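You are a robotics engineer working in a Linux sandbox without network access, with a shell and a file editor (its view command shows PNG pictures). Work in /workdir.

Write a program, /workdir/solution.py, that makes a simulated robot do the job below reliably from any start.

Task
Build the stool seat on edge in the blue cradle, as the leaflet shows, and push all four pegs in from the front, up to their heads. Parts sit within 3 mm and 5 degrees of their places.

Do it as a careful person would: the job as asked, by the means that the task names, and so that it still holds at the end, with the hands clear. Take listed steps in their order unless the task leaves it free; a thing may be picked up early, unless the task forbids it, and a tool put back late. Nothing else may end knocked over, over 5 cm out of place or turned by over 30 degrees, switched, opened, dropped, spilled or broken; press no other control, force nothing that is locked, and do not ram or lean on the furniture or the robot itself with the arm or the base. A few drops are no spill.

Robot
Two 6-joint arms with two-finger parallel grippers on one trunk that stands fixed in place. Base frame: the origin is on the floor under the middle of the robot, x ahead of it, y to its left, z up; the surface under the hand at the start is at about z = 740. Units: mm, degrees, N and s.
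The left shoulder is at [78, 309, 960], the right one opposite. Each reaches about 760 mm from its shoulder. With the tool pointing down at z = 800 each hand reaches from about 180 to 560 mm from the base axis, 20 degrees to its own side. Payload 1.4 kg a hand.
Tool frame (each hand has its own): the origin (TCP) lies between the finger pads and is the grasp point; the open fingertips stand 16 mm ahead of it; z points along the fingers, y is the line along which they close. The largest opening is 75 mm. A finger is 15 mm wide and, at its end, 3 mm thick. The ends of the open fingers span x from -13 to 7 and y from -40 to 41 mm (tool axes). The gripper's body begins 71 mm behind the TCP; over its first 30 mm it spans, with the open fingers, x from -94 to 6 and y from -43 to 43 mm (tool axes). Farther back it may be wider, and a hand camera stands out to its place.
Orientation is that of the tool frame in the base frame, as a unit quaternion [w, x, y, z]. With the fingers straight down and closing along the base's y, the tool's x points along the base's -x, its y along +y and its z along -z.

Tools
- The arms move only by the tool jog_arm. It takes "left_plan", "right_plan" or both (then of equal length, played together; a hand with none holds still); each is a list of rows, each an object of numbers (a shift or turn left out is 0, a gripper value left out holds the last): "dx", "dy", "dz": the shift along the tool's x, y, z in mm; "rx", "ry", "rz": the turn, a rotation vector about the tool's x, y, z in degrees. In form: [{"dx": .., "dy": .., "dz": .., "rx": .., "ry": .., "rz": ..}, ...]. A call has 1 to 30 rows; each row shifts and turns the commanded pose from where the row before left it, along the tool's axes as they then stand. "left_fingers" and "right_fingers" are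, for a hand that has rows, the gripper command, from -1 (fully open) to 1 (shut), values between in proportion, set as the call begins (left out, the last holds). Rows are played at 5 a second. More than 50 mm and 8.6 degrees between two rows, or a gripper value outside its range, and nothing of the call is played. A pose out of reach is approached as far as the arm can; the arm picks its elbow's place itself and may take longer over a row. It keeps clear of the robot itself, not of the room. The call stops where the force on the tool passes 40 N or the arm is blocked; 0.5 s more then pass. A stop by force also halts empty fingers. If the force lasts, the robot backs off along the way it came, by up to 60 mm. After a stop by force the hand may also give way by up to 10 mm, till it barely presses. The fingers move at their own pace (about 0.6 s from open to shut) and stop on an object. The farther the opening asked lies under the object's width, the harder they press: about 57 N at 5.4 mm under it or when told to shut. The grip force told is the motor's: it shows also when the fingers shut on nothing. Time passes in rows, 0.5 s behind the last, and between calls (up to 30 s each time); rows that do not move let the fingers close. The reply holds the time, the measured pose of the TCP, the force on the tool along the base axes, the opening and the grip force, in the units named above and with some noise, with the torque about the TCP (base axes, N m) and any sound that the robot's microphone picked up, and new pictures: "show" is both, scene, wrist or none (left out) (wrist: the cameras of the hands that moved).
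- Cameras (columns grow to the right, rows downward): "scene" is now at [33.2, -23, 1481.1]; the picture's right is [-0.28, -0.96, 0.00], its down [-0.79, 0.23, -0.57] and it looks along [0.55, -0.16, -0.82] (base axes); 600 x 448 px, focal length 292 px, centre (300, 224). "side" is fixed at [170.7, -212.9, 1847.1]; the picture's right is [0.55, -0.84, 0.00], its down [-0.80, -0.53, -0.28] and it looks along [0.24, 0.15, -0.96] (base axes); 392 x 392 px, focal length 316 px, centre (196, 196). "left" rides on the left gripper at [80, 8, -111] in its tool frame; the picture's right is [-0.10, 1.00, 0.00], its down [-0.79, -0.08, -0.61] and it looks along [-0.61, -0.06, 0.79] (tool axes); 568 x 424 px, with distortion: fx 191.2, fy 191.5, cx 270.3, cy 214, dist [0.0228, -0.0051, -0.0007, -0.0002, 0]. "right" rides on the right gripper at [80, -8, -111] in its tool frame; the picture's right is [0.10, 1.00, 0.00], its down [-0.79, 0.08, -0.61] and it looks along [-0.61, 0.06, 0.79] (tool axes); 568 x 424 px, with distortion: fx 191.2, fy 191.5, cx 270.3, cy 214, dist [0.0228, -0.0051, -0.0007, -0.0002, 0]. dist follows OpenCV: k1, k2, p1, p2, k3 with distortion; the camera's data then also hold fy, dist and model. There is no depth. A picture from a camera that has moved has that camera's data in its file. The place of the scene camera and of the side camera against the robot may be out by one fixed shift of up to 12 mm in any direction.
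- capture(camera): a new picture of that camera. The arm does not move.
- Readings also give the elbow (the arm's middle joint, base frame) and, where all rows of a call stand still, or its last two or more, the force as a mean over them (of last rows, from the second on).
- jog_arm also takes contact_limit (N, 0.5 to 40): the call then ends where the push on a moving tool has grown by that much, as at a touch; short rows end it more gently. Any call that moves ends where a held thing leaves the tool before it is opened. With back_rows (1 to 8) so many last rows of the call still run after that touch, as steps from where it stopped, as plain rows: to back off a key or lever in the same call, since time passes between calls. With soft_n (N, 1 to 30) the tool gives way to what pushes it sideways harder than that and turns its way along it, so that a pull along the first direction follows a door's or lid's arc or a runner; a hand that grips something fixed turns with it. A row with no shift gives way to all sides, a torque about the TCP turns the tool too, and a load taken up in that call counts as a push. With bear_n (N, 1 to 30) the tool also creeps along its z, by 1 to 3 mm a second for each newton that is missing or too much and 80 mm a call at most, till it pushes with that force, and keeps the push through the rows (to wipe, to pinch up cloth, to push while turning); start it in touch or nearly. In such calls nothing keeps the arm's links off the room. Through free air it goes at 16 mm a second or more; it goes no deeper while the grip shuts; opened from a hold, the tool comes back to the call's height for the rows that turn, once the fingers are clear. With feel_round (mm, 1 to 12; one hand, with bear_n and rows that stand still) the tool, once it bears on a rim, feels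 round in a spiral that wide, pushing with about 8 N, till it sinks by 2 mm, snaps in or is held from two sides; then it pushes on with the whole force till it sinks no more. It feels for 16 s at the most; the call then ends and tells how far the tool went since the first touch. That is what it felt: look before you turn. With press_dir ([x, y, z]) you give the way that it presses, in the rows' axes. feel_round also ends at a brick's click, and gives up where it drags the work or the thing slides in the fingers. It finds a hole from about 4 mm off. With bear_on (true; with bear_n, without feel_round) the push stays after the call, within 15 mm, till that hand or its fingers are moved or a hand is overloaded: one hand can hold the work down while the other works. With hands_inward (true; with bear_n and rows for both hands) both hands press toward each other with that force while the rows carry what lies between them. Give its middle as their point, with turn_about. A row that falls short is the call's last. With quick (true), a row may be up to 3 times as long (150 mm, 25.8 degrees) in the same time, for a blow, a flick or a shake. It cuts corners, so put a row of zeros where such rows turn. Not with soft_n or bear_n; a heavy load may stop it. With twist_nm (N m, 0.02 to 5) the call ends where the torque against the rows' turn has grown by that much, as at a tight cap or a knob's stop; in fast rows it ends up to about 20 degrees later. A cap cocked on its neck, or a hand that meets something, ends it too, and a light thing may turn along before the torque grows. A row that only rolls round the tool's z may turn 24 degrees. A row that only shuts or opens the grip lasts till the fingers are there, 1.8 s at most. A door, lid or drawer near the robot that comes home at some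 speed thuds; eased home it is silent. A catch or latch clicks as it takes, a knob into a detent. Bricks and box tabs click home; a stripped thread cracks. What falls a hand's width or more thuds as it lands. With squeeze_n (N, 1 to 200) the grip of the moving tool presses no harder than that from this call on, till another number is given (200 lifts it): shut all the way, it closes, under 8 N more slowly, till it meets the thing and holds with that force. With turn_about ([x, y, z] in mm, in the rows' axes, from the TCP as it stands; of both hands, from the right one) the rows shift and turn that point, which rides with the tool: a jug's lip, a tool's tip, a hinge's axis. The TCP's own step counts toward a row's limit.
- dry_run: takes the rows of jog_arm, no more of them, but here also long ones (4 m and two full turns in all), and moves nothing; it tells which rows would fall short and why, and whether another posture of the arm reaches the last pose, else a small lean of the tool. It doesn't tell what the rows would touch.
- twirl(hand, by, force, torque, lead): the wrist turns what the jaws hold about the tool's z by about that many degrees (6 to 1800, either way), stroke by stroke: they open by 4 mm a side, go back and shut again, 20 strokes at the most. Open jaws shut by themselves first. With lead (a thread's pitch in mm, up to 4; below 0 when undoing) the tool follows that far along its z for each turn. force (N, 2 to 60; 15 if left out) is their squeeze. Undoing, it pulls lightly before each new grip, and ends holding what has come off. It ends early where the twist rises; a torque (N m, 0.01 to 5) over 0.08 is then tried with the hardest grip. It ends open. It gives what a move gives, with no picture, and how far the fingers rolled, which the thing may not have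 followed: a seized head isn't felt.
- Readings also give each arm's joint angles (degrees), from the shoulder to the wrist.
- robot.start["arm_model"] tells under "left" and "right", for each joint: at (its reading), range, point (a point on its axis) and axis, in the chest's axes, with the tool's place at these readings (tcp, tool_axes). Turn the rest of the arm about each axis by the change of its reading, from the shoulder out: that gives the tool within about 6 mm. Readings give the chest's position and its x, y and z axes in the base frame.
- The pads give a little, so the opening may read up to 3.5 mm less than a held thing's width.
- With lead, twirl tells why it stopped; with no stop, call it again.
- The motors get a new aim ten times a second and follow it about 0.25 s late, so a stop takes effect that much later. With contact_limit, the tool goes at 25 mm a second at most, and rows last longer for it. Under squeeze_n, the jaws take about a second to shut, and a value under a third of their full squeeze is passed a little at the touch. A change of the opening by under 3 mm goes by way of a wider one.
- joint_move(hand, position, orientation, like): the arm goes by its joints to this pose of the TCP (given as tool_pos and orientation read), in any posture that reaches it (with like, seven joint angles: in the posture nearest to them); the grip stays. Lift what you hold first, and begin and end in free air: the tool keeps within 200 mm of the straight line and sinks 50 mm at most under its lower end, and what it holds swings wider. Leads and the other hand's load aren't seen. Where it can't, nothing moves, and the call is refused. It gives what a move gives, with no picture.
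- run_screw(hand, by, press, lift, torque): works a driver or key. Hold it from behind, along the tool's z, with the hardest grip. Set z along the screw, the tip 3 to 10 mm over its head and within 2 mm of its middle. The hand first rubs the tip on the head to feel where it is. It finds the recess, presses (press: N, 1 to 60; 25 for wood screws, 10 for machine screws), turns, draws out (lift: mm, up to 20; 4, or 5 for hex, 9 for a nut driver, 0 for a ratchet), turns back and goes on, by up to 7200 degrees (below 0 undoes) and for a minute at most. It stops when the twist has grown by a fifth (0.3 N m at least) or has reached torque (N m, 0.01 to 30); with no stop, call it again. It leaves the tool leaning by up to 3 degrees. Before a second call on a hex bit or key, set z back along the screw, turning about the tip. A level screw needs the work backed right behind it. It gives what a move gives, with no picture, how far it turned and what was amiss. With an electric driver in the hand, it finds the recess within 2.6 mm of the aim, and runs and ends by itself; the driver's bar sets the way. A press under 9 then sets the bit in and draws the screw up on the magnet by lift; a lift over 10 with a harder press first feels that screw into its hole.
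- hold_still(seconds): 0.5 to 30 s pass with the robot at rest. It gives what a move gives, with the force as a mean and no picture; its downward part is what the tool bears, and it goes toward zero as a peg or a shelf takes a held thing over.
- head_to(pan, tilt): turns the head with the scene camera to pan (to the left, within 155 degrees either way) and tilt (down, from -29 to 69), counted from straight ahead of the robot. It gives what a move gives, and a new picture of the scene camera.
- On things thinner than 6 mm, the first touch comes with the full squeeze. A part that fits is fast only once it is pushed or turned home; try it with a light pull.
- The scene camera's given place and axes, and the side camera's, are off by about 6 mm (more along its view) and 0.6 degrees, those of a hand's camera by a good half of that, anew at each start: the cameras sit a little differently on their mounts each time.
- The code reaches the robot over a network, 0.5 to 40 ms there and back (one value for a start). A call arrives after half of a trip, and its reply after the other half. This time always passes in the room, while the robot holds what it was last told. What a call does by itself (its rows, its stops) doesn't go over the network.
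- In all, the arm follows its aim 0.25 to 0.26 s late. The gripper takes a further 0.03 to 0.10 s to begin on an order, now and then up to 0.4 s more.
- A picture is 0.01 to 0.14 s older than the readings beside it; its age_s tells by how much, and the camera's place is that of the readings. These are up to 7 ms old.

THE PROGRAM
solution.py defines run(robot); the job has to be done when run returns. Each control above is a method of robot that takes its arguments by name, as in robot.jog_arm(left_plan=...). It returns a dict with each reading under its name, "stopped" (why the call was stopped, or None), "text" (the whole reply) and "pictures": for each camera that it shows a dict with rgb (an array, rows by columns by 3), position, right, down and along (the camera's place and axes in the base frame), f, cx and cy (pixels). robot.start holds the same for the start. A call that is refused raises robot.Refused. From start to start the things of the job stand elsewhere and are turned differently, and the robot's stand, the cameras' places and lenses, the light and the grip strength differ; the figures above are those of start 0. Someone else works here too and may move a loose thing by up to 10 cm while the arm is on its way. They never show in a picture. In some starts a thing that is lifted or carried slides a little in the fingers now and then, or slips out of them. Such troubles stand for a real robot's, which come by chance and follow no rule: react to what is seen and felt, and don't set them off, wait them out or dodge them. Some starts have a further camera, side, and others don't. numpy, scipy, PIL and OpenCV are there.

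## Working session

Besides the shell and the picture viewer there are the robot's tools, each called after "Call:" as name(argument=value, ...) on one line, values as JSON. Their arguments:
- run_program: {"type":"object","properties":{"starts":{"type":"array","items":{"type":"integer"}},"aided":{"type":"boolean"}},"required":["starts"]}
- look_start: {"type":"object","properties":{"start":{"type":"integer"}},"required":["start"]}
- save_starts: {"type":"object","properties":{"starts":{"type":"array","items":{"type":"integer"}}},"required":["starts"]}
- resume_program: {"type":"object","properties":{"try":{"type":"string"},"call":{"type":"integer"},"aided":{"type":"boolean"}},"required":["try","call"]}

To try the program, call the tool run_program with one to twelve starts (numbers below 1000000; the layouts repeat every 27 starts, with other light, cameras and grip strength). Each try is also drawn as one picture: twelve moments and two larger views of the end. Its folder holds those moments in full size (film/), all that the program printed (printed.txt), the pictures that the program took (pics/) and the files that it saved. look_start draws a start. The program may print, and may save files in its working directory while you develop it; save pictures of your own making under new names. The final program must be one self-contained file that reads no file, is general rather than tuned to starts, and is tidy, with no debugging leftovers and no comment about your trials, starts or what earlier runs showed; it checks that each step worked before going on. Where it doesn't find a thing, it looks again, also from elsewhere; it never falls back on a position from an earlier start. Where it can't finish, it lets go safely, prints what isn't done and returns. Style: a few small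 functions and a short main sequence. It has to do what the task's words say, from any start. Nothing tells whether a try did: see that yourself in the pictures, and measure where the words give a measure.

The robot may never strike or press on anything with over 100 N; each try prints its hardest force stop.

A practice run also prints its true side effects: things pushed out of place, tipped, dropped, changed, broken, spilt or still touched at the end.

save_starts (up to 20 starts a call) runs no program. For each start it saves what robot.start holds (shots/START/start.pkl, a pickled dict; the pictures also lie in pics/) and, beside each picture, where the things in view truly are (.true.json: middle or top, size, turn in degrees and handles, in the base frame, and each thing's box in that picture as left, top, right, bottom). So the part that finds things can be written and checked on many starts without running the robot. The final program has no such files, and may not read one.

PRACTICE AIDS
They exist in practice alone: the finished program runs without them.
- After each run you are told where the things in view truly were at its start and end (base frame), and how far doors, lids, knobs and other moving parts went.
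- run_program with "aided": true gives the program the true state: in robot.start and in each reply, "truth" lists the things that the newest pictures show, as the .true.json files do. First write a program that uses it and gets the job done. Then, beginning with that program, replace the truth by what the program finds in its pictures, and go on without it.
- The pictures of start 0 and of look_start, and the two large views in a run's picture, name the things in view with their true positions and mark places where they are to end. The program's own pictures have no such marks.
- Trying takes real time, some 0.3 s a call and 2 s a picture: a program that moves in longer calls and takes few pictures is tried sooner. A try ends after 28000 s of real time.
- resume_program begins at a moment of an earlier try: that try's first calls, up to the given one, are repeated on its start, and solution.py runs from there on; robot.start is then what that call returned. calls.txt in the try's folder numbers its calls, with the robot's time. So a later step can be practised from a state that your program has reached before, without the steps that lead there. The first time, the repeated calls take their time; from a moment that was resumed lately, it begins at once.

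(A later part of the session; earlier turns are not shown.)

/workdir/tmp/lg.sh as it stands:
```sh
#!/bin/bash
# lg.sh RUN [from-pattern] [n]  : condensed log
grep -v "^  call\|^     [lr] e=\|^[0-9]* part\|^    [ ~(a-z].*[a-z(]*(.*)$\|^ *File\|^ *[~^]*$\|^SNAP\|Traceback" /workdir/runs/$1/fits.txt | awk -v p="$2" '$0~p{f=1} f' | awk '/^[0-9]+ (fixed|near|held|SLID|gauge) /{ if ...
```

```bash
cd /workdir && tmp/lg.sh 024_start4 "## top rail" 48 250; cat runs/024_start{0,2,4,9,15,20}/printed.txt | cut -c1-200
```

```text
 |## top rail None |pick 4.0 right [ 492.33 -330.31 766.97] [ -0. -55. 5. -116.4 116.4 20.53]98 f0.65/343 |sight True 0.8 [ 491.9 -330.63 763.72] [0.99 0.26 1.11 0.79 0.25 0.07]
99 f0.57/221 |sight True 0.79 [ 492.65 -330.21 764.12] [0.88 0.21 0.72 0.63 0.2 0.06]
100 f0.57/122 |sight True 0.61 [ 492.25 -329.45 764.81] [0.86 0.17 0.5 0.45 0.15 0.06] |miss [-1.2 -2.1 0.7 1.3 -0.3 -0.5]
101 f0.57/250 h0.82/190 |picked [-0.3 -0.1 0.5 0.5 -1.6 -0.5]
102 f0.53/554 h0.81/190
103 f0.59/416 |sight True 0.54 [ 384.41 0.37 1026.32] [0.63 1.17 0.89 0.14 0.35 0.17]
104 f0.59/472 |sight True 0.52 [ 383.47 0.09 1026.56] [0.62 0.89 0.69 0.21 0.27 0.23]
105 f0.60/499 |sight True 0.53 [ 381.76 -0.24 1027.05] [0.68 0.81 0.68 0.3 0.21 0.31] |miss [-0.5 -5.3 1.7 -0. 0.6 1.1]
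106 f0.64/488 |sight True 0.46 [ 380.58 -0.48 1027.33] [0.71 0.81 0.71 0.34 0.21 0.33] |miss [-1.5 -5.9 1.1 0. 0.5 0.8]
107 f0.65/488 |sight True 0.44 [ 379.65 0.03 1027.36] [0.73 0.82 0.73 0.36 0.21 0.35] |miss [-1.6 -6.4 2. 0.2 0.6 0.6]
108 f0.65/484 h0.86/70 |taken [ 2.2 0.3 -3. 0.8 -0.4 -0.8]
109 f0.63/495 n0.66/492 h0.75/167 | r [-8. 4.1 52.1 -0.4 0.4 0.6] [52.7 9.1] sway [ 0.8 -0.1 -0.1 0. 0.4 0.2]
110 f0.65/494 n0.68/491 h0.76/187 | r [-6.5 -1.1 39.1 -0.1 -1.1 0.1] [39.2 6.3] sway [ 0.9 0. -0.2 -0. 0.5 0.2]
111 f0.67/491 n0.69/489 h0.76/196 | r [-5.2 0.5 34.6 0.1 -0.4 0.2] [34.7 5.3] sway [ 0.8 -0. -0.1 -0. 0.5 0.2]
112 f0.67/491 n0.70/489 h0.76/192 | r [-5.9 -1.2 37.6 0. -0.8 -0.4] [37.7 6.2] sway [ 0.6 -0. -0. -0. 0.4 0.2]
113 f0.68/489 n0.70/487 h0.75/196 | r [-4. 0.4 34.8 0.1 -0.4 0.1] [35. 4.] sway [ 0.4 0. -0.2 -0.1 0.4 0.2]
114 f0.69/490 n0.71/489 h0.76/199 | r [-6. -0.9 34.7 0.1 -0.3 -0.1] [34.7 6.1] sway [ 0.5 0.1 -0.1 -0.1 0.4 0.1]
115 f0.61/487 n0.72/487 h0.76/198 | r [-4.2 0.5 34.8 0.4 -0.5 0.1] [35.3 4.3] sway [ 0.2 0.3 -0.1 -0. 0.4 0.2]
116 f0.64/487 n0.72/486 h0.76/201 | r [-4.8 -0.3 34.2 0.7 -0.8 -0.1] [35.3 4.6] sway [ 0. 0.3 -0.1 -0.1 0.3 0.2]
117 f0.69/487 n0.73/485 h0.76/207 | r [-6.5 -0.5 32.4 0.3 -0.3 0. ] [32.9 6.5] sway [ 0.1 0.2 -0.1 -0. 0.3 0.1] | push 32.9 0 [-1.4, -0.7, -0.3] slat[ 0 11 144]0 rail[ -7 11 271]1
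118 f0.68/486 n0.71/486 h0.74/209 | r [-8. 0.2 29.2 0.2 0.3 0.2] [29.6 8.4] sway [ 0. 0.2 -0.1 -0.1 0.3 0.1] | push 29.6 0 [-0.2, -0.7, 0.9] slat[ 0 11 144]0 rail[ -9 12 268]0
119 f0.70/485 n0.73/484 h0.75/212 | r [-8.1 0. 29.4 -0. -0. 0.2] [29.5 8.3] sway [ 0.6 0.1 -0.1 -0.1 0.3 -0. ] | push 29.5 1 [-2.1, -0.9, 1.3] slat[ 0 11 144]0 rail[ -9 12 268]0
120 f0.64/485 n0.72/485 h0.72/180 | r [-8.1 0.2 29.3 -0.3 -0.7 0.2] [29.8 8.2] sway [ 1.3 0.2 -0. -0.1 0.5 -0.4] | push 29.8 2 [-8.0, -1.3, -1.6] slat[ 0 11 144]0 rail[ -8 12 268]1
121 f0.57/478 n0.68/480 h0.71/164 | r [-7.3 0.2 28.7 -0.1 -1. -0.1] [28.9 7.1] sway [ 2.5 0. -0. -0. 0.9 -0.4] | push 28.9 3 [-9.8, -1.0, -3.5] slat[ 1 11 144]0 rail[ -5 12 268]1
122 f0.52/476 n0.69/475 h0.71/161 | r [-6.9 -0.1 28.7 -0.2 -1.2 -0.2] [29. 6.9] sway [ 3.6 -0. -0.1 0. 1.2 -0.4] | push 29.0 4 [-1.7, -0.7, 1.3] slat[ 1 11 144]0 rail[ -3 11 268]1 |<run_path>.Setback: the part did not go in |## top rail None
123 f0.58/440 n0.67/450 h0.74/225 | r [-6.1 4.2 45.2 1. -1. 0.9] [46.6 7.2] sway [ 4.8 -1.1 -0. -0. 1. -0.1]
124 f0.54/444 n0.68/451 h0.74/223 | r [-4.4 -2.1 43.6 0.1 -1.6 -0.5] [43.8 4.7] sway [ 4.9 -1.3 -0.4 0.1 1.2 -0.1]
125 f0.60/445 n0.70/453 h0.75/230 | r [-3.6 0. 34. 0.2 -0.3 -0.5] [34.2 4.2] sway [ 4.7 -1. -0.3 0.1 1.2 -0.2]
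126 f0.60/447 n0.74/454 h0.76/232 | r [-3.9 -0.5 30.1 0.1 -0.4 -0.7] [30.2 4.8] sway [ 5.3 -1.1 -0.2 0. 1.3 0.1]
127 f0.52/460 n0.71/458 h0.77/229 | r [-2.9 -0.7 30.4 0.2 0.1 -0. ] [30.8 3. ] sway [ 4.9 -0.7 -0.2 0.1 1.2 0. ]
128 f0.60/460 n0.72/457 h0.75/232 | r [-4. -1. 30.2 0. -0.2 -0.4] [30.2 4.5] sway [ 4.5 -0.9 -0.1 0.1 1.2 -0.2]
129 f0.58/460 n0.72/459 h0.76/232 | r [-3.8 -1.1 30.1 0.1 0. -0.2] [30.2 4.1] sway [ 4.3 -0.8 -0.2 0.1 1.1 -0.2]
130 f0.58/463 n0.72/460 h0.75/231 | r [-4.2 -1. 30.2 -0.1 -0.4 -0.3] [30.3 4.6] sway [ 4.3 -1.2 -0.1 0.1 1.1 -0.1]
131 f0.56/463 n0.64/463 h0.76/214 | r [ 3.1 -1.5 30.3 -0.3 -2.4 -0.8] [30.8 4.9] sway [ 2.3 -0.3 -0.1 0.1 0.9 0.6] | push 30.8 1 [6.0, 0.4, 6.0] slat[ 1 11 144]0 rail[ 1 10 268]2
132 f0.56/466 n0.74/471 h0.77/223 | r [-3. -0.3 29.9 0. -1.7 0.5] [30. 3.3] sway [ 3.6 -0.6 0.1 0.1 0.9 0. ] | push 30.0 2 [4.6, -0.2, 5.1] slat[ 0 11 144]0 rail[ -3 11 268]1
133 f0.61/466 n0.72/472 h0.76/227 | r [-4.2 -0.2 30.1 -0.2 -2.1 0.1] [30.4 3.8] sway [ 4.6 -0.9 0. 0.1 1.1 -0.2] | push 30.4 3 [1.5, -0.3, 2.0] slat[ 0 11 144]0 rail[ -3 11 268]1
134 f0.56/468 n0.70/473 h0.75/223 | r [-3.7 -0.2 30. -0.1 -1.7 -0.2] [30.2 3.5] sway [ 4.7 -0.8 0.1 0.2 1.1 -0.2] | push 30.2 4 [-1.6, -0.5, 0.2] slat[ 0 11 144]0 rail[ -2 11 268]1 |<run_path>.Setback: the part did not go in |## top rail None
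135 f0.64/441 n0.66/439 h0.84/288 | r [-6.1 1.2 42.9 -0. 1. -0.1] [43. 6.5] sway [ 0.5 -0. -0.1 -0. 0.4 -0. ]
136 f0.59/441 n0.71/438 h0.78/216 | r [-5.1 -0.4 31.2 0.8 0.1 -0.3] [32.3 5.5] sway [ 0.7 -0.3 -0.1 -0. 0.4 -0.2]
137 f0.65/445 n0.70/443 h0.79/209 | r [-3.2 0.3 29.5 0.3 -0.1 -0.1] [30. 3.3] sway [ 0.7 -0.2 -0.1 -0. 0.4 -0.1]
138 f0.65/435 n0.72/441 h0.80/209 | r [-4.2 -1. 29.3 0.3 -0. -0.2] [29.8 4.5] sway [ 0.6 -0.1 -0.3 -0.1 0.4 -0.1]
139 f0.66/446 n0.69/443 h0.79/220 | r [-4.8 -0.2 32.9 0.4 -0.5 -0.3] [33.4 5.1] sway [ 0.5 0. -0.1 -0. 0.4 -0.2]
140 f0.55/444 n0.70/444 h0.79/214 | r [-5.8 -1. 30. 0.3 0.1 -0.5] [30.5 6.6] sway [ 0.5 -0.4 -0.2 -0.1 0.5 -0.1]
141 f0.60/442 n0.71/443 h0.79/206 | r [-3. -1. 29.1 -0. -0.2 0.2] [29.1 3.2] sway [ 0.5 -0.2 -0.2 -0.1 0.5 -0.2]
142 f0.53/441 n0.70/440 h0.79/220 | r [-5.3 -0.9 32.2 0.3 -0.5 -0.4] [32.7 5.9] sway [ 0.8 -0.3 -0.2 -0.1 0.5 -0.2]
143 f0.54/440 n0.66/430 h0.76/201 | r [-1.7 -0.4 29.3 -0.4 -2.5 0.5] [29.9 1.8] sway [ 3.9 -0.6 -0.2 0. 1.2 -0.6] | push 29.9 0 [6.3, 0.5, 3.0] slat[ 1 11 144]0 rail[ 1 10 269]2
144 f0.53/431 n0.72/433 h0.80/212 | r [-4.7 -1.1 29.2 -0.4 -0.8 -0.6] [29.9 5.4] sway [ 2. -0.4 -0.2 -0.1 0.7 -0.4] | push 29.9 1 [-10.9, -2.1, -3.1] slat[ 0 11 144]0 rail[ -3 10 269]1
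145 f0.62/429 n0.70/435 h0.77/204 | r [-2.2 -0.4 28.7 -0. -1.1 -0.2] [28.7 2.3] sway [ 1.8 -0.1 -0.2 -0. 0.7 -0.3] | push 28.7 2 [-6.3, 0.1, -0.5] slat[ 0 11 144]0 rail[ -1 11 268]1

survey 4 p0.55 p0.64 p0.69 p0.77 r0.51 r0.58 s0.54 s0.57 s0.59
bbr -0.9; middle slat: the part did not go in
mms -0.2; survey 3 p0.44 p0.54 p0.59 p0.64 r0.65 s0.58 s0.65
rrs 2.1; rrs 0.4; lls 2.0; left slat: the part does not go home
lls 1.5; survey 5 p0.55 p0.63 p0.76 p0.79 r0.53
top rail: the right hand does not reach far enough
top rail: the right hand does not reach far enough
Not done: top rail, right peg of the bottom rail, left peg of the bottom rail, right peg of the top rail, left peg of the top rail.
survey 4 p0.42 p0.47 p0.52 p0.65 r0.35 r0.90 s0.45 s0.59 s0.60
bbr -0.4; middle slat: no free way for the left hand
survey 3 p0.34 p0.55 p0.62 p0.62 r0.42 s0.40 s0.43 s0.66
middle slat: the part is not where it was
survey 7 p0.42 p0.43 p0.44 p0.47 s0.53 s0.65 s0.67
middle slat: no such part is within reach
survey 5 p0.45 p0.45 p0.47 p0.54 r0.43 s0.63 s0.68 s0.71
mms 1.3; right slat: the part is not where it was
Not done: right slat, left slat, top rail, right peg of the bottom rail, left peg of the bottom rail, right peg of the top rail, left peg of the top rail.
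survey 3 p0.47 p0.54 p0.63 p0.73 r0.56 r0.84 s0.49 s0.49 s0.68
bbr -0.4; middle slat: the left arm stopped: out of reach
survey 3 p0.35 p0.41 p0.49 p0.56 r0.66 s0.48 s0.49 s0.55
mms -0.2; rrs 1.6; rrs -0.2; lls 0.9; top rail: the part did not go in
top rail: the part did not go in
top rail: the part did not go in
Not done: top rail, right peg of the bottom rail, left peg of the bottom rail, right peg of the top rail, left peg of the top rail.
survey 3 p0.34 p0.52 p0.60 p0.69 r0.83 r0.84 s0.47 s0.59 s0.65
bbr -0.0; middle slat: the part did not go in
middle slat: the part did not go in
middle slat: the part did not go in
middle slat: the left arm stopped: out of reach
Not done: middle slat, right slat, left slat, top rail, right peg of the bottom rail, left peg of the bottom rail, right peg of the top rail, left peg of the top rail.
survey 3 p0.43 p0.48 p0.56 p0.61 r0.63 r0.81 s0.55 s0.62 s0.62
bbr 0.4; mms -0.2; right slat: the part did not go in
right slat: the part did not go in
right slat: the part did not go in
right slat: the part did not go in
Not done: right slat, left slat, top rail, right peg of the bottom rail, left peg of the bottom rail, right peg of the top rail, left peg of the top rail.
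survey 3 p0.53 p0.55 p0.60 p0.68 r0.58 r0.76 s0.56 s0.56 s0.68
bbr -0.4; mms 1.5; rrs 1.6; rrs -0.2; lls 1.9; left slat: no free way for the right hand
lls 1.4; survey 7 p0.34 p0.46 p0.58 r0.56
top rail: no free way for the right hand
top rail: no free way for the right hand
top rail: no free way for the right hand
Not done: top rail, right peg of the bottom rail, left peg of the bottom rail, right peg of the top rail, left peg of the top rail.
```

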